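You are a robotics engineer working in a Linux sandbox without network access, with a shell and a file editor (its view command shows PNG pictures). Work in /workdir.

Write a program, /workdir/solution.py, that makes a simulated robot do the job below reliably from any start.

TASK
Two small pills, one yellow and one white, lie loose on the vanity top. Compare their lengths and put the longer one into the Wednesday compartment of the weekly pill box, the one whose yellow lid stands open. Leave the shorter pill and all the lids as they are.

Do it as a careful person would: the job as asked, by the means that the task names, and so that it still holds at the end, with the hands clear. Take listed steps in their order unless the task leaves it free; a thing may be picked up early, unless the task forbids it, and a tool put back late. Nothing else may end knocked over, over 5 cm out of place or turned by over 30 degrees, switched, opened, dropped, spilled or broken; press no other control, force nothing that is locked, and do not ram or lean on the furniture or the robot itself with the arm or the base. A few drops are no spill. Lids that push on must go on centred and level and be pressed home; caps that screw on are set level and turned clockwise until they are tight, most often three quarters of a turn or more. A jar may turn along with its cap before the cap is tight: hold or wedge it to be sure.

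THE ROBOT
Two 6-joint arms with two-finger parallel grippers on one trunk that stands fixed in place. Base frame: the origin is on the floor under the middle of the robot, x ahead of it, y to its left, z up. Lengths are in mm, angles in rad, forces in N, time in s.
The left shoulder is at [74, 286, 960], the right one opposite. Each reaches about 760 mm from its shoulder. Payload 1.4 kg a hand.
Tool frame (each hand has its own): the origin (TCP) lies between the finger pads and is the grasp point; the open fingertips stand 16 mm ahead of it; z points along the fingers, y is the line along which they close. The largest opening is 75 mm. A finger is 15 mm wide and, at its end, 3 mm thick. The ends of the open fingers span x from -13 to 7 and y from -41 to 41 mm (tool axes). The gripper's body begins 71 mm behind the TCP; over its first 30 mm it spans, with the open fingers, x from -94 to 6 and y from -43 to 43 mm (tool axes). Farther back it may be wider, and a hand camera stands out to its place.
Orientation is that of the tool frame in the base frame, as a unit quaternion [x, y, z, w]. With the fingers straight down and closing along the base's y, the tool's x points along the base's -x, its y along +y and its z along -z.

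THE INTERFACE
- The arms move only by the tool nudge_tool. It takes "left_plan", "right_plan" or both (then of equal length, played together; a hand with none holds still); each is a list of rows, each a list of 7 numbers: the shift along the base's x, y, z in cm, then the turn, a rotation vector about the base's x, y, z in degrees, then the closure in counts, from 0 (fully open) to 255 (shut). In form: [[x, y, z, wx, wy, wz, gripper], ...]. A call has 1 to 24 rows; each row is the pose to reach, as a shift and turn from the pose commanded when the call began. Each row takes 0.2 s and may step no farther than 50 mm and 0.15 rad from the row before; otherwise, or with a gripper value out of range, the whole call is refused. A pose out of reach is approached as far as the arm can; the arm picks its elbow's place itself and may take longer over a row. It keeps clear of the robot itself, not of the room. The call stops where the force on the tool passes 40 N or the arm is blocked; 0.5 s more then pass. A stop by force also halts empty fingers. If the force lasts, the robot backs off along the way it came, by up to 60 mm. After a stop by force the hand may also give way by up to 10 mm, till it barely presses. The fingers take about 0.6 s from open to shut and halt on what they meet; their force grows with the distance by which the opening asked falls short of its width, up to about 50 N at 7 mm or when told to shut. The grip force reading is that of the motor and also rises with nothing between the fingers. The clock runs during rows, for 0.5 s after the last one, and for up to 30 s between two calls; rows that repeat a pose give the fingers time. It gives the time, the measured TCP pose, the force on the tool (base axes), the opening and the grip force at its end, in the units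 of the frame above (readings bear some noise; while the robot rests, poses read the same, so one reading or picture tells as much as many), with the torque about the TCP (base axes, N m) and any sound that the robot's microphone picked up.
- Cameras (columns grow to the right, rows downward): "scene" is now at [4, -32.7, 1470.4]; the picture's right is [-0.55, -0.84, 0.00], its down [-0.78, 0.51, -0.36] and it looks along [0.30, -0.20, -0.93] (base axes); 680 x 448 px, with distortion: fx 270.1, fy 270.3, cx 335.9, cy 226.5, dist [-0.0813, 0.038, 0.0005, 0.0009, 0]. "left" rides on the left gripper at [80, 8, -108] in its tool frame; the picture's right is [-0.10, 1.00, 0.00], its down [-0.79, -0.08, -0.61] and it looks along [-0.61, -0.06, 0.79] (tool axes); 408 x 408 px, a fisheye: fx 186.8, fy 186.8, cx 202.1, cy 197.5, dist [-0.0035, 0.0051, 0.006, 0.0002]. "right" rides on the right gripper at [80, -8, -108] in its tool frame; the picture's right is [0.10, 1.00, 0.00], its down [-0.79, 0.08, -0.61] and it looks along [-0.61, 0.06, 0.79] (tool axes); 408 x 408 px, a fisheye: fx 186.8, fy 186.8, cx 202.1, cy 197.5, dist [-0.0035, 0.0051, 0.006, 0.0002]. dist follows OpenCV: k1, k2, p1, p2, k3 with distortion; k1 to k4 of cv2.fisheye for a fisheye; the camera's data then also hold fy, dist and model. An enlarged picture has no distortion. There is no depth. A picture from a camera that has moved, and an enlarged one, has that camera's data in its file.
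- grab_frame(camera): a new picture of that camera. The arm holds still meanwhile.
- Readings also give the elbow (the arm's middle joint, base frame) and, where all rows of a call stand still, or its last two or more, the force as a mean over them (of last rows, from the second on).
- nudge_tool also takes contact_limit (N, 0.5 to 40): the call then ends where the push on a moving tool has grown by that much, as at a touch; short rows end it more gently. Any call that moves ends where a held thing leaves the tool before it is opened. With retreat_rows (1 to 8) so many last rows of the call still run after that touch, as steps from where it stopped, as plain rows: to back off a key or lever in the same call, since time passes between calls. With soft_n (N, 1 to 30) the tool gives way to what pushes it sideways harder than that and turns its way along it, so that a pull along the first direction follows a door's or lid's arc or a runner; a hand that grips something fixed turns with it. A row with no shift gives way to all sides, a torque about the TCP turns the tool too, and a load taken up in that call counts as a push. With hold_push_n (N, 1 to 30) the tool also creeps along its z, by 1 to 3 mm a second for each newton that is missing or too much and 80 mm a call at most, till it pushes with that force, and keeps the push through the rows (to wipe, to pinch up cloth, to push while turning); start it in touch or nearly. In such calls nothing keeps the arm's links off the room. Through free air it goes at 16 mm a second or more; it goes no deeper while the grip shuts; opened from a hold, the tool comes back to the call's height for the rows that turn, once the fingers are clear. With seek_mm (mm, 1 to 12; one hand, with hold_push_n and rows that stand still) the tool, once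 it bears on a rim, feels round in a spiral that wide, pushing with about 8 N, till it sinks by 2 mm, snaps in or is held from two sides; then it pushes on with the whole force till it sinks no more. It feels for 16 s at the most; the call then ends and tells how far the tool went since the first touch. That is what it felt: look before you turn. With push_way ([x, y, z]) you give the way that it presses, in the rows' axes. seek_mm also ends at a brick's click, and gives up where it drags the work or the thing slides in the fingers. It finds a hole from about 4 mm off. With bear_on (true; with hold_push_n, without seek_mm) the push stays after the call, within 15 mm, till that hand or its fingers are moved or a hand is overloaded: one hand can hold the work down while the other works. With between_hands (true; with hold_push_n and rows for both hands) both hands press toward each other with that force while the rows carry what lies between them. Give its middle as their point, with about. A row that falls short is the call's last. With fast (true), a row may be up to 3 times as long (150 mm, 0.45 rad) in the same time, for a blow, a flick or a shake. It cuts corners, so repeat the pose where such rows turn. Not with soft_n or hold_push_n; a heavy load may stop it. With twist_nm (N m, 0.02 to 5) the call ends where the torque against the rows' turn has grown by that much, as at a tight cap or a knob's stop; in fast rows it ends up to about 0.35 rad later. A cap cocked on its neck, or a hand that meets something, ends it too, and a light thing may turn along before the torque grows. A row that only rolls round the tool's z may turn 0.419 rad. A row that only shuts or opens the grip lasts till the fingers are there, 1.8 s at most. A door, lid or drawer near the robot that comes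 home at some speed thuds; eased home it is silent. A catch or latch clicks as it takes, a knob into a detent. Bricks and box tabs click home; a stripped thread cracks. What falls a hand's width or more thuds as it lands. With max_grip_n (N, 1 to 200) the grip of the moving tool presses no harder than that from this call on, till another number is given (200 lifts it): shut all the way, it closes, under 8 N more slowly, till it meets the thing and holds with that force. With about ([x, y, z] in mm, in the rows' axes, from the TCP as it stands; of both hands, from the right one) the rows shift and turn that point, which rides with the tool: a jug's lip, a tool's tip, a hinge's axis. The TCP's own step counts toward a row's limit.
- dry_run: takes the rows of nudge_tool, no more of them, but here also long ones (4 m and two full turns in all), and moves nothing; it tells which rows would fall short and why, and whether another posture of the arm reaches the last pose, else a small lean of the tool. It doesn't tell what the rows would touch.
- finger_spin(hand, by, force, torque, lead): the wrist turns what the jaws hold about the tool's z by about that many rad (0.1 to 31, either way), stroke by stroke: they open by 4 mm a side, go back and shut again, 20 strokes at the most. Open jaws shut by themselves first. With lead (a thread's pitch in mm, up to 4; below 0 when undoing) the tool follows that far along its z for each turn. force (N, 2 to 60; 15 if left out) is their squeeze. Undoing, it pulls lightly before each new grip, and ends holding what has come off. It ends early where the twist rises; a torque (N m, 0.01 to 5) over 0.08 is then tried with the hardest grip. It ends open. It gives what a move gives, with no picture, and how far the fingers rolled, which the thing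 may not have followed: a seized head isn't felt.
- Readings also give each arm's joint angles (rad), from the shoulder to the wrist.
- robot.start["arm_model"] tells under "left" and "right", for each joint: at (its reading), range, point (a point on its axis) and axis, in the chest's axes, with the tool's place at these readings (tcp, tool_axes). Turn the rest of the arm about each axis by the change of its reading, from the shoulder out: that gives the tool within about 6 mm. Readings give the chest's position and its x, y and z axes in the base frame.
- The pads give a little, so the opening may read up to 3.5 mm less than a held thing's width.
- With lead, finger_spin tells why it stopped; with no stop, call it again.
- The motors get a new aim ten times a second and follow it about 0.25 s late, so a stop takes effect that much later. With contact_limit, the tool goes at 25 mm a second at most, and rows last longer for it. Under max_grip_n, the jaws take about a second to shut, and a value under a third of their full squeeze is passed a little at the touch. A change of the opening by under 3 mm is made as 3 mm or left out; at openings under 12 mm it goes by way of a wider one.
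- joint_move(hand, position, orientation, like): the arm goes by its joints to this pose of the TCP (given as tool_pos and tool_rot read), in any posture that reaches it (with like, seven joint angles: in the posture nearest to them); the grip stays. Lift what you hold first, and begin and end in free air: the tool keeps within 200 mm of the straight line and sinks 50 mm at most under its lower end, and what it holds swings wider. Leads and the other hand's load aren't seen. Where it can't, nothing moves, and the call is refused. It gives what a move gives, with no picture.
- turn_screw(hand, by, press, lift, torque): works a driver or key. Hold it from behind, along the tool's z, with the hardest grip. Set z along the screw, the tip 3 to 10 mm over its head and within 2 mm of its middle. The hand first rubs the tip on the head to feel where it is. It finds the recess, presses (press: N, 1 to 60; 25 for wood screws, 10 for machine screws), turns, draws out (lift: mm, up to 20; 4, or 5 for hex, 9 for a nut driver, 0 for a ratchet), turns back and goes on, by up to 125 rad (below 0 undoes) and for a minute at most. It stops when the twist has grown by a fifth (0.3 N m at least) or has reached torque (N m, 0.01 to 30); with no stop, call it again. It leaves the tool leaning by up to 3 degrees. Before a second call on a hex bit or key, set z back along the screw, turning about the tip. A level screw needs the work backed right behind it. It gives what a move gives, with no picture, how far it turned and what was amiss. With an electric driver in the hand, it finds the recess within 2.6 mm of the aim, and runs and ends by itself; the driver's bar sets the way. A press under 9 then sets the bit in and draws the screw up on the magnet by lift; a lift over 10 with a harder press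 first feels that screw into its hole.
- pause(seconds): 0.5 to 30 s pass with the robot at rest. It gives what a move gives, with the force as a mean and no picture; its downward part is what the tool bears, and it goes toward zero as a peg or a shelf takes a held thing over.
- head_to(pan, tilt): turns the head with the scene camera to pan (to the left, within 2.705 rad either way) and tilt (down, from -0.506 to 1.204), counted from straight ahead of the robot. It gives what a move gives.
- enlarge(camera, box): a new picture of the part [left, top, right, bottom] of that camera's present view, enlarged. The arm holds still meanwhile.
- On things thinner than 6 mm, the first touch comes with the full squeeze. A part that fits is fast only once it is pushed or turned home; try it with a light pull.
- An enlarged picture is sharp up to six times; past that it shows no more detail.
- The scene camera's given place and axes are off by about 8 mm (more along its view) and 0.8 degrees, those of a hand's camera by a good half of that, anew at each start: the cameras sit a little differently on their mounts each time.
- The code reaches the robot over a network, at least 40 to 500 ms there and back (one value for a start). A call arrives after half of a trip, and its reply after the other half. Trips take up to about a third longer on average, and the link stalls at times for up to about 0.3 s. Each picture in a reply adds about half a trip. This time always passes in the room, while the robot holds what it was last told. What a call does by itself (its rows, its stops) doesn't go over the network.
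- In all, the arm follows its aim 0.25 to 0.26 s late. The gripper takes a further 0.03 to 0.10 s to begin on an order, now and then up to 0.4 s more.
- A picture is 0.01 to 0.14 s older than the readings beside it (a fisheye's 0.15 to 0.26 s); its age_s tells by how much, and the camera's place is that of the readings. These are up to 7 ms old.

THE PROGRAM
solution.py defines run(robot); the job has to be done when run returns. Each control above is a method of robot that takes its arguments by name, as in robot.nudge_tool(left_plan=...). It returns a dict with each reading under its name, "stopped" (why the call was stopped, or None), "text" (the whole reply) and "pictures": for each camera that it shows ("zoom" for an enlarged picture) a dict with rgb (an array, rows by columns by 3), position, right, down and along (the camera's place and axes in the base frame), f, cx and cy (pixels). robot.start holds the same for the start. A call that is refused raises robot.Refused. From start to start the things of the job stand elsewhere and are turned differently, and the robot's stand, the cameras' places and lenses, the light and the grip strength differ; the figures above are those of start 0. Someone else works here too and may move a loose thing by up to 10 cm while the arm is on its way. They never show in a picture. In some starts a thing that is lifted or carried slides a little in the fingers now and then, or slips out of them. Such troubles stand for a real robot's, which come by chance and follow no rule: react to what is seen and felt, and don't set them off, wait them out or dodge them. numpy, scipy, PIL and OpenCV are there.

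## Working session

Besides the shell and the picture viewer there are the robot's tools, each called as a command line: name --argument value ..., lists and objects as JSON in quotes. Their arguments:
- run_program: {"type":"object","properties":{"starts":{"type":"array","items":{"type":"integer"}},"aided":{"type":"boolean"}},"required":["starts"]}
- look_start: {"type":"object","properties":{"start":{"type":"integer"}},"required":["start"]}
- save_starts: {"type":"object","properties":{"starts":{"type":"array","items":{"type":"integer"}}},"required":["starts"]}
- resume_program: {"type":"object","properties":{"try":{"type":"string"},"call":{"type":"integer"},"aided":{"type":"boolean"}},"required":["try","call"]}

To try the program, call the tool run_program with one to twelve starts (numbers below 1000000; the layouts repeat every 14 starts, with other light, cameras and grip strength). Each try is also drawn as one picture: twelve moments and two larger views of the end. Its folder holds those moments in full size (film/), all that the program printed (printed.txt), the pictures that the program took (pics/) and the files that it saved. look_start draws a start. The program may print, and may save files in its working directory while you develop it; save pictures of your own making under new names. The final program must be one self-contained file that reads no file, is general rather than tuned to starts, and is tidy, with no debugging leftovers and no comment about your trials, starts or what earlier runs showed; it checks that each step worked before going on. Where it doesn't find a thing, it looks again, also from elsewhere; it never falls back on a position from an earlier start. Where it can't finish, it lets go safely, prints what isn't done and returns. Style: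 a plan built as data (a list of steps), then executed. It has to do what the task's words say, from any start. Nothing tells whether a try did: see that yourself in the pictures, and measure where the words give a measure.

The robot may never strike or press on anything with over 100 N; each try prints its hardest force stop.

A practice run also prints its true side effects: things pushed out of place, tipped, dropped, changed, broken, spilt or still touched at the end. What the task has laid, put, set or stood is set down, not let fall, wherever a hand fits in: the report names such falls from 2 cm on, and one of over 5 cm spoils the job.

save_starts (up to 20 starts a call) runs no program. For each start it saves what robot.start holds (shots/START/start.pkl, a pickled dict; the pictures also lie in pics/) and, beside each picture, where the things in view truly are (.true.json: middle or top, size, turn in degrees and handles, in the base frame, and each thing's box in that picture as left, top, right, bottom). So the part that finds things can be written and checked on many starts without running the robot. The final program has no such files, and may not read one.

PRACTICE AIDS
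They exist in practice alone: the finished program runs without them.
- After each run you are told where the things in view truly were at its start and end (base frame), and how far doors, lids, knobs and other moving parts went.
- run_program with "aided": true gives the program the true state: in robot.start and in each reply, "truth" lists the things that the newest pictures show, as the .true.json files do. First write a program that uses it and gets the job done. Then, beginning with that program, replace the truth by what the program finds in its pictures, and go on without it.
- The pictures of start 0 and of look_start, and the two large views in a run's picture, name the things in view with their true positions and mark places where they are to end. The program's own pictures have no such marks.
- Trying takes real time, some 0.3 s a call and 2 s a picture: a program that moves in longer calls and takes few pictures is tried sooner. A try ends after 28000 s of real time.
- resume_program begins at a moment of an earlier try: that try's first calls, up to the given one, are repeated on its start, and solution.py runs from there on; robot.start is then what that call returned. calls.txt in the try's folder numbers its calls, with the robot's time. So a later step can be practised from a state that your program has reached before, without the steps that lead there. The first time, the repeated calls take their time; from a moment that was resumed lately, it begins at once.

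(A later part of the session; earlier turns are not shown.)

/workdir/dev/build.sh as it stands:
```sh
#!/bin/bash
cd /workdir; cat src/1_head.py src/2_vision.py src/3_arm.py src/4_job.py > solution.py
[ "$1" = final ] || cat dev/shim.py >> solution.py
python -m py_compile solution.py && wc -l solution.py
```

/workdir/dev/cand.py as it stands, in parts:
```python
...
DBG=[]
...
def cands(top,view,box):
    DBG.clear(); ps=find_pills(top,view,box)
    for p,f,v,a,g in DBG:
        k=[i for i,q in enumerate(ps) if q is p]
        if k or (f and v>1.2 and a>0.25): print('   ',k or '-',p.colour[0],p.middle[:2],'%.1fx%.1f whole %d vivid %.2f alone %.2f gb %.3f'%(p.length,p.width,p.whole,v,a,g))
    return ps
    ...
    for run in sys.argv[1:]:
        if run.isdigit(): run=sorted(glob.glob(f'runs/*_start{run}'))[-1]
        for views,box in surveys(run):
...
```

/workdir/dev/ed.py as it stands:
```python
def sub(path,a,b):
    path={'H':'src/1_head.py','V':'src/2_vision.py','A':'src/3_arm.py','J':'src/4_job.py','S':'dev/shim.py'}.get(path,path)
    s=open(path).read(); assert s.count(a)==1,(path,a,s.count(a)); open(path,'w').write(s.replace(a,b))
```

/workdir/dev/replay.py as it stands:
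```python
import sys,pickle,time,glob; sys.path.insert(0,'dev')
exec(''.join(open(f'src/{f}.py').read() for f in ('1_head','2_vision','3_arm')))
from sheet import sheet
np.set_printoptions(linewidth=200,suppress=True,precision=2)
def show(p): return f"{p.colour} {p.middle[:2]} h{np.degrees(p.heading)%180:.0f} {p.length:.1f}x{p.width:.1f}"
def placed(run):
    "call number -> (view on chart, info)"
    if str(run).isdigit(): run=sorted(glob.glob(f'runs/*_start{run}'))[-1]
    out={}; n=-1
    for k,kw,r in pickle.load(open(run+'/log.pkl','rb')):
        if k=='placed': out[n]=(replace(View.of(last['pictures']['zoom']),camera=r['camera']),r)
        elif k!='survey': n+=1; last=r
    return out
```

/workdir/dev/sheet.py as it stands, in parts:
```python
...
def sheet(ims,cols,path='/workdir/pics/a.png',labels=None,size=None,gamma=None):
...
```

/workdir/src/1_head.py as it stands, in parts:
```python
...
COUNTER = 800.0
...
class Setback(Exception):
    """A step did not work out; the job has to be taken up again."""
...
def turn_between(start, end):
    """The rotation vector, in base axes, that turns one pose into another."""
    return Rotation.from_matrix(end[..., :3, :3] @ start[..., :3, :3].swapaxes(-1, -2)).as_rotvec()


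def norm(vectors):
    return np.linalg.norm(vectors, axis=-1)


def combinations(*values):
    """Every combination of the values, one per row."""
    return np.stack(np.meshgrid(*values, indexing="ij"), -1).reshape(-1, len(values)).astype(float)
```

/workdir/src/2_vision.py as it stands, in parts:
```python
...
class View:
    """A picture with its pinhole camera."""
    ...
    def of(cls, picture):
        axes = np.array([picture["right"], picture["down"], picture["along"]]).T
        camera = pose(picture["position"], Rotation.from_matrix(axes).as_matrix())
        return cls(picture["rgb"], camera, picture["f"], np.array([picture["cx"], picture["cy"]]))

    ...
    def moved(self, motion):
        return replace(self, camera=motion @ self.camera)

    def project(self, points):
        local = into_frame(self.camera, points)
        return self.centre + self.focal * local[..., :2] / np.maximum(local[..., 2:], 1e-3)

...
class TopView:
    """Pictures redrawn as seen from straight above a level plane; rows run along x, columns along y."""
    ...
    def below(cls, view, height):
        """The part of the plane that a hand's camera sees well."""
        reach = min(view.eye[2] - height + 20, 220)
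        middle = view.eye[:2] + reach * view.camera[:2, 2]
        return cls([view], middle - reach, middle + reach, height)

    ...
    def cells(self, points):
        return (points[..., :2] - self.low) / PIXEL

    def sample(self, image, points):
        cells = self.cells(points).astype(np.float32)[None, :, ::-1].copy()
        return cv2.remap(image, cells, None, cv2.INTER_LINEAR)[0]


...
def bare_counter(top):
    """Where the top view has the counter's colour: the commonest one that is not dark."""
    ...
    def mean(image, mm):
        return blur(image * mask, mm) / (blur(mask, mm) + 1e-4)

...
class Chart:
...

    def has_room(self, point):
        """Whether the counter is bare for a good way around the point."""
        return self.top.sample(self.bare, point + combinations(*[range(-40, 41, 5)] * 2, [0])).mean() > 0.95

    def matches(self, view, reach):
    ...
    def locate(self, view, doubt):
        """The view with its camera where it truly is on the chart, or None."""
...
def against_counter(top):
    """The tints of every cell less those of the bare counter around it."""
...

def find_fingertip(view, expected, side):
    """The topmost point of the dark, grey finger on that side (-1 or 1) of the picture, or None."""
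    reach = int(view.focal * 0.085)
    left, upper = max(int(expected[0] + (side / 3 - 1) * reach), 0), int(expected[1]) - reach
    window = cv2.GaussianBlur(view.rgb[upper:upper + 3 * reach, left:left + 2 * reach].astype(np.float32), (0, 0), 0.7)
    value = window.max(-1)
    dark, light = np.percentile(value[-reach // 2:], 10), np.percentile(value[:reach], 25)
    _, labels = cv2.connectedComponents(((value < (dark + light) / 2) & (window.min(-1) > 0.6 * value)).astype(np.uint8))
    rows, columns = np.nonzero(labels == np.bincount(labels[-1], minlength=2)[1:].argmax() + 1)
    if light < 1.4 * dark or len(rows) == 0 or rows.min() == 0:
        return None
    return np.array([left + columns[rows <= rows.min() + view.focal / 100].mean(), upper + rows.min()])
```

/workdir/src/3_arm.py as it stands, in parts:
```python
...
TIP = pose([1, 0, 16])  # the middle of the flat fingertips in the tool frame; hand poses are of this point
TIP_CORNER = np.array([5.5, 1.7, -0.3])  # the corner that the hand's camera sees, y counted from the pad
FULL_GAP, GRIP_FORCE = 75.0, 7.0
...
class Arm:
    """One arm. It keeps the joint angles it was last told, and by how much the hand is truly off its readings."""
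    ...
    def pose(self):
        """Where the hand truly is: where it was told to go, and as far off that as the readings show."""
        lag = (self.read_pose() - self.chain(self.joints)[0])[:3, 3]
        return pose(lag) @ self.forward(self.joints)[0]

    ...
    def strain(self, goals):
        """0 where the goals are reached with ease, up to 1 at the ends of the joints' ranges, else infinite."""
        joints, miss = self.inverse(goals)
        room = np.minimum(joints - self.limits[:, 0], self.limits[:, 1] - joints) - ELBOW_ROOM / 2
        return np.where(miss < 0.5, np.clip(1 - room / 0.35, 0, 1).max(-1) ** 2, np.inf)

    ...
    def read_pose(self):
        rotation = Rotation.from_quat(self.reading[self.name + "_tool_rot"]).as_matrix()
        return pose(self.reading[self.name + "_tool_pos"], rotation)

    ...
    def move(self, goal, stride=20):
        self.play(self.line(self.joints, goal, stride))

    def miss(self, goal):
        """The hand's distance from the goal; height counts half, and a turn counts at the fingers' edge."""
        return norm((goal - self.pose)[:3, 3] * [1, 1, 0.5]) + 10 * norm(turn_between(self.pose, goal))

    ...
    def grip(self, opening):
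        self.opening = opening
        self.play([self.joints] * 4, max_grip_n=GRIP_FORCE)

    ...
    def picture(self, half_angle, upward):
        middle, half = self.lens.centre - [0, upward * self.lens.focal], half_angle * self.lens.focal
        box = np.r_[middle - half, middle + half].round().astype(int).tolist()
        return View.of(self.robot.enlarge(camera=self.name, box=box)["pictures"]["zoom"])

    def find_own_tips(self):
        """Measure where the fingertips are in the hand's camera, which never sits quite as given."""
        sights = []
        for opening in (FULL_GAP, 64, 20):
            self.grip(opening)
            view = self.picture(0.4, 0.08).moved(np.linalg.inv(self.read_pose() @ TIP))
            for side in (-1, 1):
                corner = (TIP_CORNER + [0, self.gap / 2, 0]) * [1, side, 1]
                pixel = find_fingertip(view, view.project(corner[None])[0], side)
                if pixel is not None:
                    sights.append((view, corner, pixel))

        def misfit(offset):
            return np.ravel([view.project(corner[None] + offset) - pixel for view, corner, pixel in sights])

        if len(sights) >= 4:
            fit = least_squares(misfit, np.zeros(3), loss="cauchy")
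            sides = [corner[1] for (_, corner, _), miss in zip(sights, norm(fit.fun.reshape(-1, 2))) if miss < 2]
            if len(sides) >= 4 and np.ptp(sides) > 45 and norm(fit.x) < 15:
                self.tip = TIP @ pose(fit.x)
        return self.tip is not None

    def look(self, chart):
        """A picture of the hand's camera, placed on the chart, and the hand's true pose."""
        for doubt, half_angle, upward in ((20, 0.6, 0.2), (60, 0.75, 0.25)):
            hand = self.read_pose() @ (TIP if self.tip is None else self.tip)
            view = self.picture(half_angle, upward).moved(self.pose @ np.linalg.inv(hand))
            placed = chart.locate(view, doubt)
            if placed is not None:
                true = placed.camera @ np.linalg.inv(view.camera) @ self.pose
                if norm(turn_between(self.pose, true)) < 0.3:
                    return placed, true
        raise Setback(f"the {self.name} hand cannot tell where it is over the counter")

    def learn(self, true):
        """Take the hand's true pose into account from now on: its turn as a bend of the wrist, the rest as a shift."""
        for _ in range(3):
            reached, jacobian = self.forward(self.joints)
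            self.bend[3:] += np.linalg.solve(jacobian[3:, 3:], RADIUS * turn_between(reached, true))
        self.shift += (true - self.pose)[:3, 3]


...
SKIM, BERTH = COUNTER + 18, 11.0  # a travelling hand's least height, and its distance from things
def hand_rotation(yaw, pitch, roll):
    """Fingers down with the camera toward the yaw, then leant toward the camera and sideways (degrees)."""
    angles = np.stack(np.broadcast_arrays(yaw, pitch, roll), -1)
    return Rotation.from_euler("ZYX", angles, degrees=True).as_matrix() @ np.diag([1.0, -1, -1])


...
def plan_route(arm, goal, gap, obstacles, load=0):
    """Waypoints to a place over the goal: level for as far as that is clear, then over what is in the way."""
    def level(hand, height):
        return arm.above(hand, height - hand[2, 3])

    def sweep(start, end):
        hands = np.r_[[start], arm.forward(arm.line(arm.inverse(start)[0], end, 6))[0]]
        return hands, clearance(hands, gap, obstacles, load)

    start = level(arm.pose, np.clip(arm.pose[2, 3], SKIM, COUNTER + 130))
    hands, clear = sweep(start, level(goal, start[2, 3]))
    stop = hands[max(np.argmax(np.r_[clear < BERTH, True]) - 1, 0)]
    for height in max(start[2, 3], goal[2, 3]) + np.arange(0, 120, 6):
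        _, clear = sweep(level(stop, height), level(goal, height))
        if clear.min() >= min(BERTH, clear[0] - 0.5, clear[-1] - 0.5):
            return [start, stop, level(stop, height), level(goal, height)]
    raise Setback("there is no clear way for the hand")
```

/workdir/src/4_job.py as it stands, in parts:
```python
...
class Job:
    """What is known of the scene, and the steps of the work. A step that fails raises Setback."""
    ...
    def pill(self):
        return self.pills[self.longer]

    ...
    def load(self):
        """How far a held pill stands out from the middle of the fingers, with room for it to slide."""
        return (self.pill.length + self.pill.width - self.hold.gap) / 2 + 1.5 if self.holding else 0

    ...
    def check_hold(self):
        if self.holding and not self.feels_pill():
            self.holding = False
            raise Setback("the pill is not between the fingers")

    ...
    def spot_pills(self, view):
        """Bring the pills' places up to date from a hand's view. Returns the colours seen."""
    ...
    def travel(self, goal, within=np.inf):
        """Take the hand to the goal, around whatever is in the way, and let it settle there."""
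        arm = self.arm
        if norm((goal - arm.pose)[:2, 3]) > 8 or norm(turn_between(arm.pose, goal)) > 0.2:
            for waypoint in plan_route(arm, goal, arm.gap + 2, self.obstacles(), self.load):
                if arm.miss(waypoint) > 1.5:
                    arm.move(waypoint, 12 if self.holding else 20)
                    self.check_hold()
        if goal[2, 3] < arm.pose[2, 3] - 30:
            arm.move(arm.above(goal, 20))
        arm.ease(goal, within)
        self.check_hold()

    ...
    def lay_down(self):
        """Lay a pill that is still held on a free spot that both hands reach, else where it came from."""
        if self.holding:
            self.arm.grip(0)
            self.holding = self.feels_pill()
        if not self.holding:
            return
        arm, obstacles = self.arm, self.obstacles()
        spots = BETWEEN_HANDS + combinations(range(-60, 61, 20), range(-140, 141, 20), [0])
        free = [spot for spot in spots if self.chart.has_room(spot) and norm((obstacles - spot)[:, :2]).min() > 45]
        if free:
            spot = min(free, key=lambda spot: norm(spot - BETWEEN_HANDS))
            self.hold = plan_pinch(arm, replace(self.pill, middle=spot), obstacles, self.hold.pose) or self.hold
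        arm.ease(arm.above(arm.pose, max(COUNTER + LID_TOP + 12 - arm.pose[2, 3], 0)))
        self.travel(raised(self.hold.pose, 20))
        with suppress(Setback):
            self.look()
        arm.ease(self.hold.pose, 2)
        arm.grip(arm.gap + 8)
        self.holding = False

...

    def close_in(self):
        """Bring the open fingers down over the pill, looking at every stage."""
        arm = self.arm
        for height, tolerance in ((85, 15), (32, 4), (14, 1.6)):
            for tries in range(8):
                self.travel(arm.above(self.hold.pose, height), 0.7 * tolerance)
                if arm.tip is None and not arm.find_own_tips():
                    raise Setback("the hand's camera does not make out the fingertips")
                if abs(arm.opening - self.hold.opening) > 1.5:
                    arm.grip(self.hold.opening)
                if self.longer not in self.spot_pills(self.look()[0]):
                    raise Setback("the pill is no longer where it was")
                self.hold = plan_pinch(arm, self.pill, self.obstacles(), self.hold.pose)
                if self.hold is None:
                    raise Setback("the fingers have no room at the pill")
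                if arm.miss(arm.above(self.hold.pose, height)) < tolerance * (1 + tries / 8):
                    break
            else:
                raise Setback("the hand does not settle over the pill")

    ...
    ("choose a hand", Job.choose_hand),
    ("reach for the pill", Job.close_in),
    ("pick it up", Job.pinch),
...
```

View /workdir/pics/a.png

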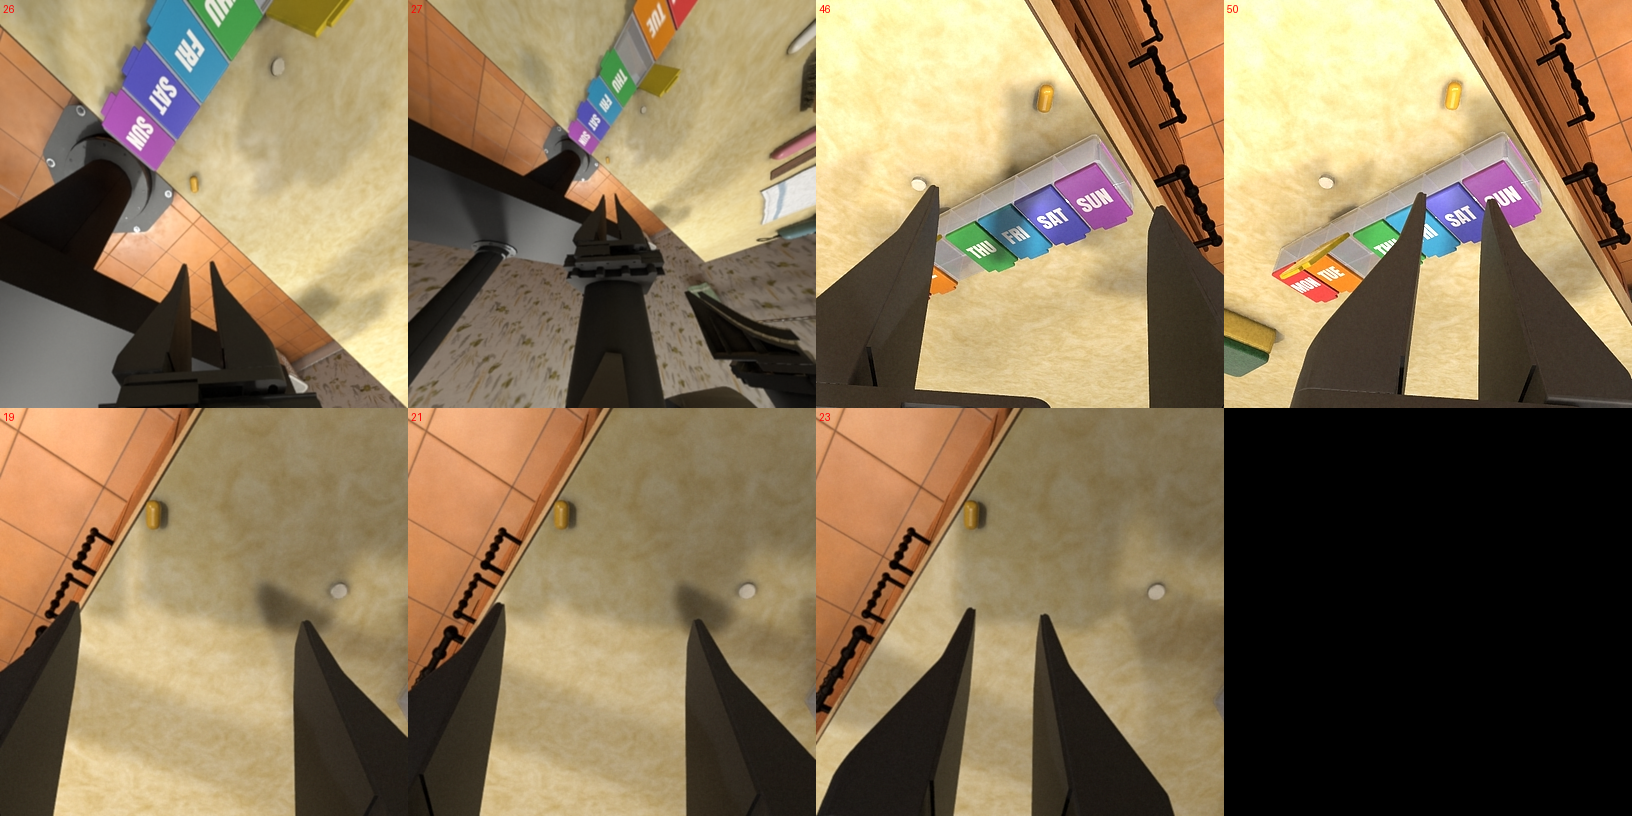

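```bash
cd /workdir && python - <<'E'
import sys; sys.path.insert(0,'/workdir/dev')
from ed import sub
s=open('src/2_vision.py').read()
a=s.index('    value = window.max(-1)\n    dark, light')
s=s[:a]+'''    value, greyness = window.max(-1), window.min(-1) / (window.max(-1) + 1)
    dark, light = np.percentile(value[-reach // 2:], 10), np.percentile(value[:reach], 25)
    grey = np.median(greyness[-reach:][value[-reach:] <= 1.3 * dark + 3])
    finger = (value < (dark + light) / 2) & (greyness > grey - 0.14)
    _, labels = cv2.connectedComponents(finger.astype(np.uint8))
    rows, columns = np.nonzero(labels == np.bincount(labels[-1], minlength=2)[1:].argmax() + 1)
    if light < 1.4 * dark or len(rows) == 0 or rows.min() == 0:
        return None
    return np.array([left + columns[rows <= rows.min() + view.focal / 100].mean(), upper + rows.min()])


'''
open('src/2_vision.py','w').write(s)
E
cat > dev/t_tip.py <<'E'
import sys; sys.path.insert(0,'dev')
from replay import *
class Rb: pass
crops=[];labs=[]
for run in sys.argv[1:]:
    log=[e for e in pickle.load(open(run+'/log.pkl','rb')) if e[0] not in('placed','survey')]
    rb=Rb(); rb.start=log[0][2]; sights=[]; k=0
    for i,e in enumerate(log):
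        if e[0]=='enlarge' and e[1]['camera']!='scene':
            arm=Arm(rb,e[1]['camera']); b=e[1]['box']
            if b[2]-b[0]>0.9*arm.lens.focal: continue
            arm.reading=log[i-1][2]
            view=View.of(e[2]['pictures']['zoom']).moved(np.linalg.inv(arm.read_pose()@TIP))
            for side in(-1,1):
                corner=(TIP_CORNER+[0,arm.gap/2,0])*[1,side,1]; ex=view.project(corner[None])[0]
                px=find_fingertip(view,ex,side); sights.append((view,corner,px,ex))
            if len(sights)==6:
                ok=[s for s in sights if s[2] is not None]
                f=least_squares(lambda o:np.ravel([v.project(c[None]+o)-p for v,c,p,_ in ok]),np.zeros(3),loss='cauchy')
                print(run[5:],i,arm.name,f.x.round(1),[None if p is None else round(float(norm(v.project(c[None]+f.x)[0]-p)),1) for v,c,p,_ in sights])
                for v,c,p,ex in sights:
                    m=v.project(c[None]+f.x)[0].astype(int); im=v.rgb.copy()
                    if p is not None: im[int(p[1]),int(round(p[0]))]=(255,0,0)
                    im=cv2.copyMakeBorder(im,40,40,40,40,0)
                    crops.append(cv2.resize(im[m[1]+25:m[1]+65,m[0]+20:m[0]+60],(120,120),interpolation=cv2.INTER_NEAREST))
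                sights=[]; k+=1
                if k>=2: break
sheet(crops,12)
E
python dev/t_tip.py runs/016_start30 runs/017_start3? runs/020_start3?
```

```text
016_start30 22 right [ 7.4 -2.7 -7.5] [0.1, 0.6, 0.5, 0.1, 0.9, 0.5]
017_start31 23 right [ 6.8 -3.1 -7.1] [1.4, 0.3, 1.2, 0.5, 1.3, 0.6]
017_start32 22 right [-0.3 -4.8  1. ] [0.5, 0.5, 0.6, 0.4, 0.7, 0.1]
017_start33 26 right [ 1.5 -5.  -6.1] [0.5, 0.6, 1.0, 1.1, 1.0, 1.3]
017_start35 23 left [-7.  -3.9  0.7] [1.2, 1.2, 1.1, 0.8, 0.4, 0.4]
020_start33 25 right [ 2.  -4.7 -6.9] [1.0, 2.2, 0.4, 10.6, 0.6, None]
020_start35 24 left [-6.8 -4.   0.1] [1.6, 0.6, 1.0, 0.3, 0.2, 0.1]
020_start38 24 left [-3.3 -4.8  1.1] [0.7, 2.4, 0.5, 1.6, 1.7, 1.4]
020_start38 50 right [0.2 7.  0.3] [9.4, 0.3, 6.9, 2.5, 5.1, 3.8]
020_start39 23 right [-4.4 -4.1  2.7] [2.6, 0.6, 0.2, 1.3, 0.5, 0.3]
020_start39 47 right [-4.6 -4.3  3. ] [3.3, 0.3, 0.8, 0.8, 0.5, 0.3]
```

View /workdir/pics/a.png

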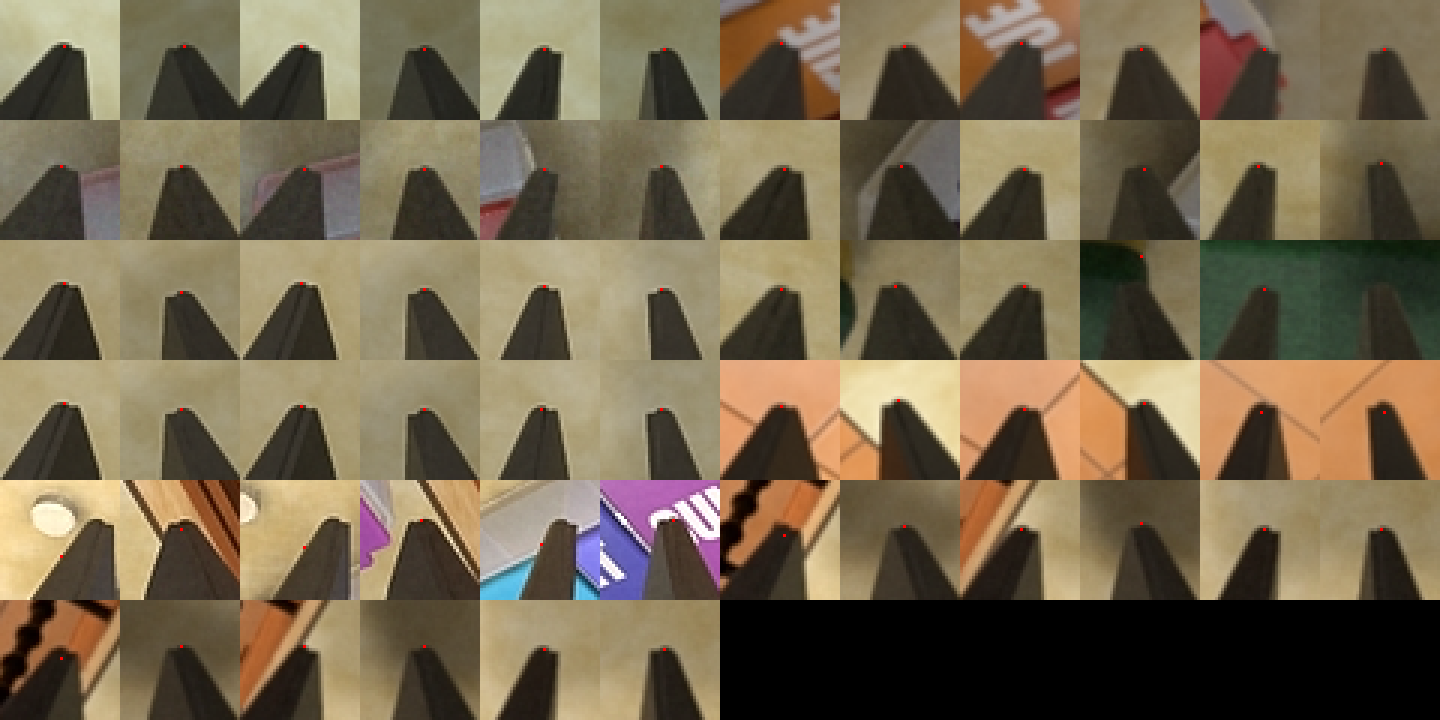

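```bash
cd /workdir && python - <<'E'
import sys; sys.path.insert(0,'/workdir/dev')
from ed import sub
s=open('src/2_vision.py').read()
a=s.index('def find_fingertip(')
s=s[:a]+'''def find_fingertips(view, expected):
    """The topmost points of the two dark, grey fingers, which are expected near these pixels; or None."""
    reach = int(0.14 * view.focal)
    left, upper = np.maximum(expected.min(0) - reach, 0).astype(int)
    right, lower = expected.max(0).astype(int) + reach
    window = cv2.GaussianBlur(view.rgb[upper:lower, left:right].astype(np.float32), (0, 0), 0.7)
    value, greyness = window.max(-1), window.min(-1) / (window.max(-1) + 1)
    dark, light = np.percentile(value[-10:], 5), np.percentile(value[:reach // 2], 25)
    grey = np.median(greyness[-10:][value[-10:] <= 1.3 * dark + 3])
    _, labels = cv2.connectedComponents(((value < (dark + light) / 2) & (greyness > grey - 0.14)).astype(np.uint8))
    tips = []
    for label in np.argsort(np.bincount(labels[-1], minlength=3)[1:])[-2:] + 1:
        rows, columns = np.nonzero(labels == label)
        if light < 1.4 * dark or len(rows) < 100 or rows.min() == 0:
            return None
        tips.append([left + columns[rows <= rows.min() + view.focal / 100].mean(), upper + rows.min()])
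    return np.array(sorted(tips))


'''
open('src/2_vision.py','w').write(s)
sub('V','''    def has_room(self, point):
        """Whether the counter is bare for a good way around the point."""
        return self.top.sample(self.bare, point + combinations(*[range(-40, 41, 5)] * 2, [0])).mean() > 0.95
''','''    def bareness(self, point, half_x, half_y):
        """The share of a rectangle around the point that is bare counter."""
        around = combinations(range(-half_x, half_x + 1, 5), range(-half_y, half_y + 1, 5), [0])
        return self.top.sample(self.bare, point + around).mean()
''')
s=open('src/3_arm.py').read()
a=s.index('    def find_own_tips'); b=s.index('    def learn(')
s=s[:a]+'''    def find_own_tips(self):
        """Measure where the fingertips are in the hand's camera, which never sits quite as given."""
        sights = []
        for opening in (FULL_GAP, 64, 20):
            self.grip(opening)
            view = self.picture(0.4, 0.08).moved(np.linalg.inv(self.read_pose() @ TIP))
            corners = (TIP_CORNER + [0, self.gap / 2, 0]) * [[1, -1, 1], [1, 1, 1]]
            pixels = find_fingertips(view, view.project(corners))
            if pixels is None:
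                return False
            sights.append((view, corners, pixels))

        def misfit(offset):
            return np.ravel([view.project(corners + offset) - pixels for view, corners, pixels in sights])

        fit = least_squares(misfit, np.zeros(3), loss="cauchy")
        if (norm(fit.fun.reshape(-1, 2)) < 2.5).sum() >= 5 and norm(fit.x) < 22:
            self.tip = TIP @ pose(fit.x)
        return self.tip is not None

    def look(self, chart):
        """A picture of the hand's camera, placed on the chart, and the hand's true pose."""
        hand = self.read_pose() @ (TIP if self.tip is None else self.tip)
        for half_angle, upward in ((0.6, 0.2), (0.7, 0.25)):
            view = self.picture(half_angle, upward).moved(self.pose @ np.linalg.inv(hand))
            placed = chart.locate(view, 20) or chart.locate(view, 65)
            if placed:
                true = placed.camera @ np.linalg.inv(view.camera) @ self.pose
                if norm(turn_between(self.pose, true)) < 0.3:
                    return placed, true
        raise Setback(f"the {self.name} hand cannot tell where it is over the counter")

'''+s[b:]
open('src/3_arm.py','w').write(s)
sub('A','''    stop = hands[max(np.argmax(np.r_[clear < BERTH, True]) - 1, 0)]''','''    stop = hands[max(np.argmax(np.r_[clear < 2 * BERTH, True]) - 1, 0)]''')
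sub('J','if self.chart.has_room(spot) and','if self.chart.bareness(spot, 40, 40) > 0.95 and')
sub('J','''                if arm.miss(waypoint) > 1.5:
                    arm.move(waypoint, 12 if self.holding else 20)
                    self.check_hold()
''','''                way = arm.miss(waypoint)
                if way > 4:
                    arm.move(waypoint, 12 if self.holding else 20)
                    self.check_hold()
                if way > 60 and arm.pose[2, 3] < COUNTER + 70:
                    with suppress(Setback):
                        arm.learn(arm.look(self.chart)[1])
''')
sub('J','''    def close_in(self):''','''    def gauge_hand(self):
        """Measure the fingertips in the hand's camera, with bare counter behind them."""
        arm, spots = self.arm, combinations(range(380, 521, 35), range(-320, 321, 40), [COUNTER])
        hands = pose(spots + [-60, 0, 100], hand_rotation(180, 0, 0))
        costs = (arm.strain(hands) + norm(spots - self.pill.middle) / 500
                 - [10 * self.chart.bareness(spot, 45, 110) for spot in spots])
        for _ in range(4):
            if arm.tip is None and np.isfinite(costs).any():
                self.travel(hands[costs.argmin()])
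                arm.find_own_tips()
                costs[norm(spots - spots[costs.argmin()]) < 70] = np.inf
        if arm.tip is None:
            raise Setback("the hand's camera does not make out the fingertips")

    def close_in(self):''')
sub('J','''                if arm.tip is None and not arm.find_own_tips():
                    raise Setback("the hand's camera does not make out the fingertips")
''','')
sub('J','''                if self.longer not in self.spot_pills(self.look()[0]):
                    raise''','''                if self.longer not in self.spot_pills(self.look()[0]):
                    if tries < 2:
                        continue
                    raise''')
sub('J','''    ("reach for the pill", Job.close_in),''','''    ("find the fingertips", Job.gauge_hand),
    ("reach for the pill", Job.close_in),''')
sub('dev/t_tip.py','''            for side in(-1,1):
                corner=(TIP_CORNER+[0,arm.gap/2,0])*[1,side,1]; ex=view.project(corner[None])[0]
                px=find_fingertip(view,ex,side); sights.append((view,corner,px,ex))
''','''            cs=(TIP_CORNER+[0,arm.gap/2,0])*[[1,-1,1],[1,1,1]]; ex=view.project(cs); px=find_fingertips(view,ex)
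            for j in(0,1): sights.append((view,cs[j],None if px is None else px[j],ex[j]))
''')
sub('dev/t_tip.py',"                f=least","                if not ok: print(run,'none'); sights=[]; break\n                f=least")
E
dev/build.sh; python dev/t_tip.py runs/016_start30 runs/017_start3? runs/020_start3?
```

```text
1189 solution.py
016_start30 22 right [ 7.4 -2.7 -7.4] [0.2, 0.7, 0.5, 1.1, 0.8, 0.4]
017_start31 23 right [ 6.9 -3.1 -7.4] [1.7, 0.5, 1.4, 0.4, 1.1, 0.3]
017_start32 22 right [-0.1 -4.7  0.9] [0.2, 0.8, 28.7, 1.0, None, None]
017_start33 26 right [ 2.2 -5.3 -7. ] [1.2, 1.2, None, None, 0.6, 80.0]
017_start35 23 left [-6.8 -3.9  0.4] [1.2, 1.2, 1.1, 0.9, 0.4, 0.4]
020_start33 25 right [ 1.3 -5.  -6. ] [0.7, 0.6, 0.2, 166.7, 0.8, 46.0]
020_start35 24 left [-6.7 -4.  -0.1] [1.7, 0.6, 1.1, 0.4, 0.2, 0.2]
020_start38 24 left [-3.4 -4.8  0.7] [1.4, 2.6, 1.1, 2.6, 0.7, 0.3]
020_start38 50 right [-2.8  9.5  7.4] [0.8, 3.4, 0.6, 0.6, 0.4, 37.2]
020_start39 23 right [-4.6 -4.1  2.7] [2.2, 0.9, 0.6, 27.6, 0.3, 0.3]
020_start39 47 right [-4.7 -4.3  3. ] [2.8, 0.7, 1.2, 28.6, 0.3, 0.1]
```

```bash
cd /workdir && python - <<'E'
import sys; sys.path.insert(0,'/workdir/dev')
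from ed import sub
sub('A','loss="cauchy")','loss="cauchy", f_scale=2)')
sub('A','< 2.5).sum() >= 5','< 3).sum() >= 5')
E
dev/build.sh
```

```text
1189 solution.py
```

run_program --starts '[38,39,36,37,42]'

```text
start 38: the program ran to its end; ended at 215 s after 90 calls; force stops 0; side effects: none; picture: runs/021_start38/film.png
truly, at the start (base frame, mm): Wednesday well top [412.0, -50.0, 802.0], turned 179.0 degrees; Sunday lid middle [308.0, -46.0, 824.0], turned to -0.0 degrees (shut 0.0, open 125.0); Saturday lid middle [334.0, -47.0, 824.0], turned to -0.0 degrees (shut 0.0, open 125.0); Friday lid middle [360.0, -48.0, 824.0], turned to -0.0 degrees (shut 0.0, open 125.0); Thursday lid middle [386.0, -48.0, 824.0], turned to -0.0 degrees (shut 0.0, open 125.0); Wednesday lid middle [411.0, -82.0, 842.0], turned to 120.0 degrees (shut 0.0, open 125.0); pill box middle [386.0, -49.0, 811.0], turned 179.0 degrees; Tuesday lid middle [438.0, -50.0, 824.0], turned to -0.0 degrees (shut 0.0, open 125.0); Monday lid middle [464.0, -50.0, 824.0], turned to -0.0 degrees (shut 0.0, open 125.0); nail brush middle [604.0, -283.0, 817.0], turned -86.0 degrees; toothbrush middle [661.0, -202.0, 808.0], turned 1.0 degrees; sponge middle [623.0, -34.0, 816.0]; toothbrush middle [663.0, -162.0, 808.0], turned -12.0 degrees; dental drawer middle [496.0, -365.0, 650.0], slid to 0.0 (shut 0.0, open 380.0)
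truly, at the end (base frame, mm): fish oil capsule middle [412.0, -59.0, 807.0], turned -93.0 degrees; Wednesday well top [412.0, -50.0, 802.0], turned 179.0 degrees; Wednesday lid middle [411.0, -83.0, 842.0], turned to 120.0 degrees (shut 0.0, open 125.0); Sunday lid middle [308.0, -47.0, 824.0], turned to 0.0 degrees (shut 0.0, open 125.0); Saturday lid middle [334.0, -47.0, 824.0], turned to 0.0 degrees (shut 0.0, open 125.0); nail brush middle [604.0, -283.0, 817.0], turned -86.0 degrees; Friday lid middle [360.0, -48.0, 824.0], turned to 0.0 degrees (shut 0.0, open 125.0); dental drawer middle [496.0, -365.0, 650.0], slid to 0.0 (shut 0.0, open 380.0); Thursday lid middle [386.0, -48.0, 824.0], turned to -0.0 degrees (shut 0.0, open 125.0); pill box middle [386.0, -49.0, 811.0], turned 179.0 degrees; comb middle [641.0, -471.0, 802.0], turned -1.0 degrees
truly, parts that move: Sunday lid turns from 0 (shut) to 125 (open) degrees: -0 at the start, -0 to -0 on the way, 0 at the end; Saturday lid turns from 0 (shut) to 125 (open) degrees: -0 at the start, -0 to -0 on the way, 0 at the end; Friday lid turns from 0 (shut) to 125 (open) degrees: -0 at the start, -0 to -0 on the way, 0 at the end; Thursday lid turns from 0 (shut) to 125 (open) degrees: -0 at the start, -0 to -0 on the way, -0 at the end; Wednesday lid turns from 0 (shut) to 125 (open) degrees: 120 at the start, 120 to 120 on the way, 120 at the end; Tuesday lid turns from 0 (shut) to 125 (open) degrees: -0 at the start, -0 to -0 on the way, -0 at the end; Monday lid turns from 0 (shut) to 125 (open) degrees: -0 at the start, -0 to -0 on the way, -0 at the end; dental drawer slides from 0 (shut) to 380 (open) mm: 0 at the start, 0 to 0 on the way, 0 at the end
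the yellow pill is 15 mm long, the white pill is 8 mm long
could not reach for the pill: the pill is no longer where it was
done: the yellow pill is in the Wednesday well

start 39: the program ran to its end; ended at 430 s after 180 calls; force stops 0; side effects: none; picture: runs/021_start39/film.png
truly, at the start (base frame, mm): Wednesday well top [498.0, -131.0, 802.0], turned 105.0 degrees; Wednesday lid middle [466.0, -139.0, 842.0], turned to 120.0 degrees (shut 0.0, open 125.0); Monday lid middle [512.0, -181.0, 824.0], turned to -0.0 degrees (shut 0.0, open 125.0); Tuesday lid middle [505.0, -156.0, 824.0], turned to -0.0 degrees (shut 0.0, open 125.0); nail brush middle [610.0, -345.0, 817.0], turned -88.0 degrees; Thursday lid middle [492.0, -106.0, 824.0], turned to -0.0 degrees (shut 0.0, open 125.0); pill box middle [491.0, -106.0, 811.0], turned 105.0 degrees; Friday lid middle [485.0, -80.0, 824.0], turned to -0.0 degrees (shut 0.0, open 125.0); Saturday lid middle [479.0, -55.0, 824.0], turned to -0.0 degrees (shut 0.0, open 125.0); Sunday lid middle [472.0, -30.0, 824.0], turned to -0.0 degrees (shut 0.0, open 125.0); toothbrush middle [668.0, -265.0, 808.0], turned -1.0 degrees; dental drawer middle [499.0, -423.0, 650.0], slid to 0.0 (shut 0.0, open 380.0); toothbrush middle [673.0, -225.0, 808.0], turned -14.0 degrees; comb middle [640.0, -534.0, 802.0], turned -3.0 degrees; hairbrush middle [667.0, -465.0, 820.0], turned -8.0 degrees
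truly, at the end (base frame, mm): fish oil capsule middle [303.0, -163.0, 803.0], turned -66.0 degrees; Wednesday well top [498.0, -131.0, 802.0], turned 105.0 degrees; vitamin tablet middle [409.0, -153.0, 802.0], turned -96.0 degrees; Wednesday lid middle [466.0, -139.0, 842.0], turned to 120.0 degrees (shut 0.0, open 125.0); Monday lid middle [512.0, -181.0, 824.0], turned to -0.0 degrees (shut 0.0, open 125.0); Tuesday lid middle [505.0, -156.0, 824.0], turned to -0.0 degrees (shut 0.0, open 125.0); nail brush middle [610.0, -345.0, 817.0], turned -88.0 degrees
truly, parts that move: Wednesday lid turns from 0 (shut) to 125 (open) degrees: 120 at the start, 120 to 120 on the way, 120 at the end; Monday lid turns from 0 (shut) to 125 (open) degrees: -0 at the start, -0 to -0 on the way, -0 at the end; Tuesday lid turns from 0 (shut) to 125 (open) degrees: -0 at the start, -0 to -0 on the way, -0 at the end; Thursday lid turns from 0 (shut) to 125 (open) degrees: -0 at the start, -0 to -0 on the way, -0 at the end; Friday lid turns from 0 (shut) to 125 (open) degrees: -0 at the start, -0 to -0 on the way, -0 at the end; Saturday lid turns from 0 (shut) to 125 (open) degrees: -0 at the start, -0 to -0 on the way, -0 at the end; Sunday lid turns from 0 (shut) to 125 (open) degrees: -0 at the start, -0 to -0 on the way, -0 at the end; dental drawer slides from 0 (shut) to 380 (open) mm: 0 at the start, 0 to 0 on the way, 0 at the end
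the yellow pill is 15 mm long, the white pill is 9 mm long
could not reach for the pill: the pill is no longer where it was
could not reach for the pill: the pill is no longer where it was
could not reach for the pill: the pill is no longer where it was
could not reach for the pill: the pill is no longer where it was
could not reach for the pill: the pill is no longer where it was
could not reach for the pill: the pill is no longer where it was
could not reach for the pill: the pill is no longer where it was
could not reach for the pill: the pill is no longer where it was
not done: the longer pill has not been seen in the Wednesday well

start 36: the program ran to its end; ended at 153 s after 67 calls; force stops 0; side effects: none; picture: runs/021_start36/film.png
truly, at the start (base frame, mm): Wednesday well top [485.0, -89.0, 802.0], turned -98.0 degrees; Sunday lid middle [469.0, -192.0, 824.0], turned to -0.0 degrees (shut 0.0, open 125.0); Saturday lid middle [473.0, -166.0, 824.0], turned to -0.0 degrees (shut 0.0, open 125.0); Friday lid middle [476.0, -140.0, 824.0], turned to -0.0 degrees (shut 0.0, open 125.0); Thursday lid middle [480.0, -115.0, 824.0], turned to -0.0 degrees (shut 0.0, open 125.0); pill box middle [481.0, -115.0, 811.0], turned -98.0 degrees; Tuesday lid middle [487.0, -63.0, 824.0], turned to -0.0 degrees (shut 0.0, open 125.0); Wednesday lid middle [517.0, -94.0, 842.0], turned to 120.0 degrees (shut 0.0, open 125.0); Monday lid middle [491.0, -37.0, 824.0], turned to -0.0 degrees (shut 0.0, open 125.0); nail brush middle [640.0, -253.0, 817.0], turned -79.0 degrees; sponge middle [626.0, -3.0, 816.0]; toothbrush middle [685.0, -165.0, 808.0], turned 8.0 degrees; toothbrush middle [683.0, -125.0, 808.0], turned -5.0 degrees
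truly, at the end (base frame, mm): fish oil capsule middle [479.0, -88.0, 807.0], turned -7.0 degrees; Wednesday well top [485.0, -89.0, 802.0], turned -98.0 degrees; Sunday lid middle [469.0, -192.0, 824.0], turned to -0.0 degrees (shut 0.0, open 125.0); Saturday lid middle [473.0, -166.0, 824.0], turned to -0.0 degrees (shut 0.0, open 125.0); Friday lid middle [476.0, -140.0, 824.0], turned to -0.0 degrees (shut 0.0, open 125.0); vitamin tablet middle [411.0, -96.0, 802.0], turned -87.0 degrees; Thursday lid middle [480.0, -115.0, 824.0], turned to -0.0 degrees (shut 0.0, open 125.0); pill box middle [481.0, -115.0, 811.0], turned -98.0 degrees; Wednesday lid middle [517.0, -94.0, 842.0], turned to 120.0 degrees (shut 0.0, open 125.0)
truly, parts that move: Sunday lid turns from 0 (shut) to 125 (open) degrees: -0 at the start, -0 to -0 on the way, -0 at the end; Saturday lid turns from 0 (shut) to 125 (open) degrees: -0 at the start, -0 to -0 on the way, -0 at the end; Friday lid turns from 0 (shut) to 125 (open) degrees: -0 at the start, -0 to -0 on the way, -0 at the end; Thursday lid turns from 0 (shut) to 125 (open) degrees: -0 at the start, -0 to -0 on the way, -0 at the end; Tuesday lid turns from 0 (shut) to 125 (open) degrees: -0 at the start, -0 to -0 on the way, -0 at the end; Wednesday lid turns from 0 (shut) to 125 (open) degrees: 120 at the start, 120 to 120 on the way, 120 at the end; Monday lid turns from 0 (shut) to 125 (open) degrees: -0 at the start, -0 to -0 on the way, -0 at the end; dental drawer slides from 0 (shut) to 380 (open) mm: 0 at the start, 0 to 0 on the way, 0 at the end
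the white pill is 8 mm long, the yellow pill is 15 mm long
done: the yellow pill is in the Wednesday well

start 37: the program ran to its end; ended at 165 s after 69 calls; force stops 0; side effects: none; picture: runs/021_start37/film.png
truly, at the start (base frame, mm): Wednesday well top [499.0, 6.0, 802.0], turned 176.0 degrees; Sunday lid middle [395.0, 13.0, 824.0], turned to -0.0 degrees (shut 0.0, open 125.0); Saturday lid middle [421.0, 12.0, 824.0], turned to -0.0 degrees (shut 0.0, open 125.0); Friday lid middle [447.0, 10.0, 824.0], turned to -0.0 degrees (shut 0.0, open 125.0); Wednesday lid middle [496.0, -27.0, 842.0], turned to 120.0 degrees (shut 0.0, open 125.0); Thursday lid middle [473.0, 8.0, 824.0], turned to -0.0 degrees (shut 0.0, open 125.0); pill box middle [473.0, 7.0, 811.0], turned 176.0 degrees; Tuesday lid middle [525.0, 5.0, 824.0], turned to -0.0 degrees (shut 0.0, open 125.0); Monday lid middle [550.0, 3.0, 824.0], turned to -0.0 degrees (shut 0.0, open 125.0); sponge middle [666.0, -24.0, 816.0]; nail brush middle [674.0, -274.0, 817.0], turned -80.0 degrees
truly, at the end (base frame, mm): fish oil capsule middle [498.0, 3.0, 807.0], turned 176.0 degrees; Wednesday well top [498.0, 6.0, 802.0], turned 176.0 degrees; vitamin tablet middle [449.0, -111.0, 802.0], turned -88.0 degrees
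truly, parts that move: Sunday lid turns from 0 (shut) to 125 (open) degrees: -0 at the start, -0 to -0 on the way, -0 at the end; Saturday lid turns from 0 (shut) to 125 (open) degrees: -0 at the start, -0 to -0 on the way, -0 at the end; Friday lid turns from 0 (shut) to 125 (open) degrees: -0 at the start, -0 to -0 on the way, -0 at the end; Wednesday lid turns from 0 (shut) to 125 (open) degrees: 120 at the start, 120 to 120 on the way, 120 at the end; Thursday lid turns from 0 (shut) to 125 (open) degrees: -0 at the start, -0 to -0 on the way, 0 at the end; Tuesday lid turns from 0 (shut) to 125 (open) degrees: -0 at the start, -0 to -0 on the way, -0 at the end; Monday lid turns from 0 (shut) to 125 (open) degrees: -0 at the start, -0 to -0 on the way, -0 at the end; dental drawer slides from 0 (shut) to 380 (open) mm: 0 at the start, 0 to 0 on the way, 0 at the end
the white pill is 8 mm long, the yellow pill is 15 mm long
done: the yellow pill is in the Wednesday well

start 42: the program ran to its end; ended at 260 s after 102 calls; force stops 0; side effects: none; picture: runs/021_start42/film.png
truly, at the start (base frame, mm): Wednesday well top [461.0, -40.0, 802.0], turned -46.0 degrees; Monday lid middle [424.0, -4.0, 824.0], turned to -0.0 degrees (shut 0.0, open 125.0); Tuesday lid middle [442.0, -22.0, 824.0], turned to -0.0 degrees (shut 0.0, open 125.0); Wednesday lid middle [485.0, -18.0, 842.0], turned to 120.0 degrees (shut 0.0, open 125.0); Thursday lid middle [479.0, -60.0, 824.0], turned to -0.0 degrees (shut 0.0, open 125.0); Friday lid middle [497.0, -78.0, 824.0], turned to -0.0 degrees (shut 0.0, open 125.0); Saturday lid middle [515.0, -97.0, 824.0], turned to -0.0 degrees (shut 0.0, open 125.0); pill box middle [479.0, -59.0,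 811.0], turned -46.0 degrees; Sunday lid middle [533.0, -116.0, 824.0], turned to -0.0 degrees (shut 0.0, open 125.0); nail brush middle [672.0, -361.0, 817.0], turned -86.0 degrees; sponge middle [688.0, -111.0, 816.0]
truly, at the end (base frame, mm): fish oil capsule middle [460.0, -42.0, 807.0], turned 46.0 degrees; Wednesday well top [462.0, -41.0, 802.0], turned -46.0 degrees; vitamin tablet middle [464.0, -177.0, 802.0], turned -94.0 degrees
truly, parts that move: Monday lid turns from 0 (shut) to 125 (open) degrees: -0 at the start, -0 to -0 on the way, -0 at the end; Tuesday lid turns from 0 (shut) to 125 (open) degrees: -0 at the start, -0 to -0 on the way, -0 at the end; Wednesday lid turns from 0 (shut) to 125 (open) degrees: 120 at the start, 120 to 120 on the way, 120 at the end; Thursday lid turns from 0 (shut) to 125 (open) degrees: -0 at the start, -0 to -0 on the way, -0 at the end; Friday lid turns from 0 (shut) to 125 (open) degrees: -0 at the start, -0 to -0 on the way, -0 at the end; Saturday lid turns from 0 (shut) to 125 (open) degrees: -0 at the start, -0 to -0 on the way, -0 at the end; Sunday lid turns from 0 (shut) to 125 (open) degrees: -0 at the start, -0 to -0 on the way, -0 at the end; dental drawer slides from 0 (shut) to 380 (open) mm: 0 at the start, 0 to 0 on the way, 0 at the end
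the yellow pill is 15 mm long, the white pill is 8 mm long
could not reach for the pill: the pill is no longer where it was
done: the yellow pill is in the Wednesday well
```

```bash
cd /workdir && cat > dev/t_hand.py <<'E'
import sys; sys.path.insert(0,'dev')
from cand import *
def placed(run):
    out={}; n=-1
    for k,kw,r in pickle.load(open(run+'/log.pkl','rb')):
        if k=='placed': out[n]=(replace(View.of(last['pictures']['zoom']),camera=r['camera']),r)
        elif k!='survey': n+=1; last=r
    return out
ims=[];labs=[]
for a in sys.argv[1:]:
    run,*ns=a.split(':')
    if run.isdigit(): run=sorted(glob.glob(f'runs/*_start{run}'))[-1]
    P=placed(run)
    for n in map(int,ns):
        v,info=P[n]; top=TopView.below(v,COUNTER+3); print(run,n); cands(top,v,info['box'])
        c=top.cells(info['hold'][:3,3]).astype(int); h=70
        for p,f,vv,al,g in DBG:
            if norm(p.middle-info['hold'][:3,3])<12: print('      near',p.colour,p.middle,p.length,p.width,f,vv,al,g)
        b,w,r=against_counter(top); print('      tints',[round(float(np.median(x[c[0]-2:c[0]+3,c[1]-2:c[1]+3])),2) for x in (b,w,r)])
        im=cv2.copyMakeBorder(top.rgb.astype(np.uint8),h,h,h,h,0)[c[0]:c[0]+2*h,c[1]:c[1]+2*h][::-1,::-1]
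        m=cv2.copyMakeBorder(np.dstack([np.clip(w/0.9,0,1)*255,bare_counter(top)*100,np.clip(r/0.5,0,1)*255]).astype(np.uint8),h,h,h,h,0)[c[0]:c[0]+2*h,c[1]:c[1]+2*h][::-1,::-1]
        ims+=[v.rgb,im.copy(),m.copy()]; labs+=[n,'','']
sheet(ims,6,labels=labs,size=270)
E
for s in 38 39 42; do grep -B4 -m1 SETBACK runs/021_start$s/dev.txt | cut -c1-140; done
```

```text
  #30 look true [290. -98. 885.] miss [ 0.1 -0.   0.6] 0.2 vs [ -0.7  -0.3 -85. ] gap 16.9 box [399.  -46.6] 178.9
       []
  #32 look true [289.1 -96.8 883.9] miss [0.1 0.2 0. ] 0.2 vs [ -0.4  -1.8 -83.9] gap 16.9 box [399.  -46.6] 178.9
       []
  SETBACK the pill is no longer where it was
  #28 look true [ 323.7 -162.1  884.5] miss [ 0.3 -0.  -0.1] 0.2 vs [ -0.1  -1.4 -84.5] gap 15.7 box [ 520.6 -130. ] 105.1
       ['w [ 431.5 -151.9  803. ] h66 8.6x7.8']
  #30 look true [ 324.6 -161.9  884.4] miss [-0.1 -0.  -0.3] 0.2 vs [ -0.3  -0.6 -84.4] gap 15.7 box [ 520.6 -130.1] 105.0
       ['w [ 431.3 -151.7  803. ] h77 8.6x7.8']
  SETBACK the pill is no longer where it was
  #28 look true [ 361.7 -152.6  884.2] miss [-0.1  0.9  0.2] 0.2 vs [  0.    1.7 -84.2] gap 17.3 box [454.7 -28.8] -46.2
       []
  #30 look true [ 361.6 -153.9  884.3] miss [ 0.  -0.1  0. ] 0.1 vs [  0.4   0.4 -84.3] gap 17.3 box [454.9 -29. ] -45.9
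       []
  SETBACK the pill is no longer where it was
```

```bash
cd /workdir && python dev/t_hand.py 38:30 39:28 42:28 42:30
```

```text
runs/021_start38 30
    - y [290.9 -97.8] 13.6x7.4 whole 1 vivid 1.33 alone 1.00 gb 0.000
      near yellow [290.9 -97.8 803. ] 13.563689860460661 7.3566946315507975 True 1.334118 0.9978331527627302 0.0
      tints [-0.16, 0.56, 0.15]
runs/021_start39 28
    - y [ 325.6 -161.3] 13.8x7.4 whole 1 vivid 1.38 alone 0.73 gb 0.000
    [0] w [ 431.5 -151.9] 8.2x6.3 whole 1 vivid 1.55 alone 1.00 gb 0.000
      near yellow [ 325.6 -161.3  803. ] 13.80793906698554 7.3794147389054325 True 1.3789091 0.7346072186836518 0.0
      tints [-0.12, 0.59, 0.14]
runs/021_start42 28
    - y [ 361.6 -154.3] 13.6x7.2 whole 1 vivid 1.39 alone 1.00 gb 0.000
    [0] w [ 459.3 -168.7] 7.5x5.2 whole 1 vivid 1.78 alone 0.94 gb 0.000
      near yellow [ 361.6 -154.3  803. ] 13.550499786222518 7.243408324586437 True 1.3941116 0.9989429175475687 0.0
      tints [-0.2, 0.78, 0.14]
runs/021_start42 30
    - y [ 361.6 -154.2] 13.5x7.5 whole 1 vivid 1.41 alone 1.00 gb 0.000
      near yellow [ 361.6 -154.2  803. ] 13.489512540416296 7.488236054341936 True 1.4141319 0.9989451476793249 0.0
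      tints [-0.22, 0.83, 0.14]
```

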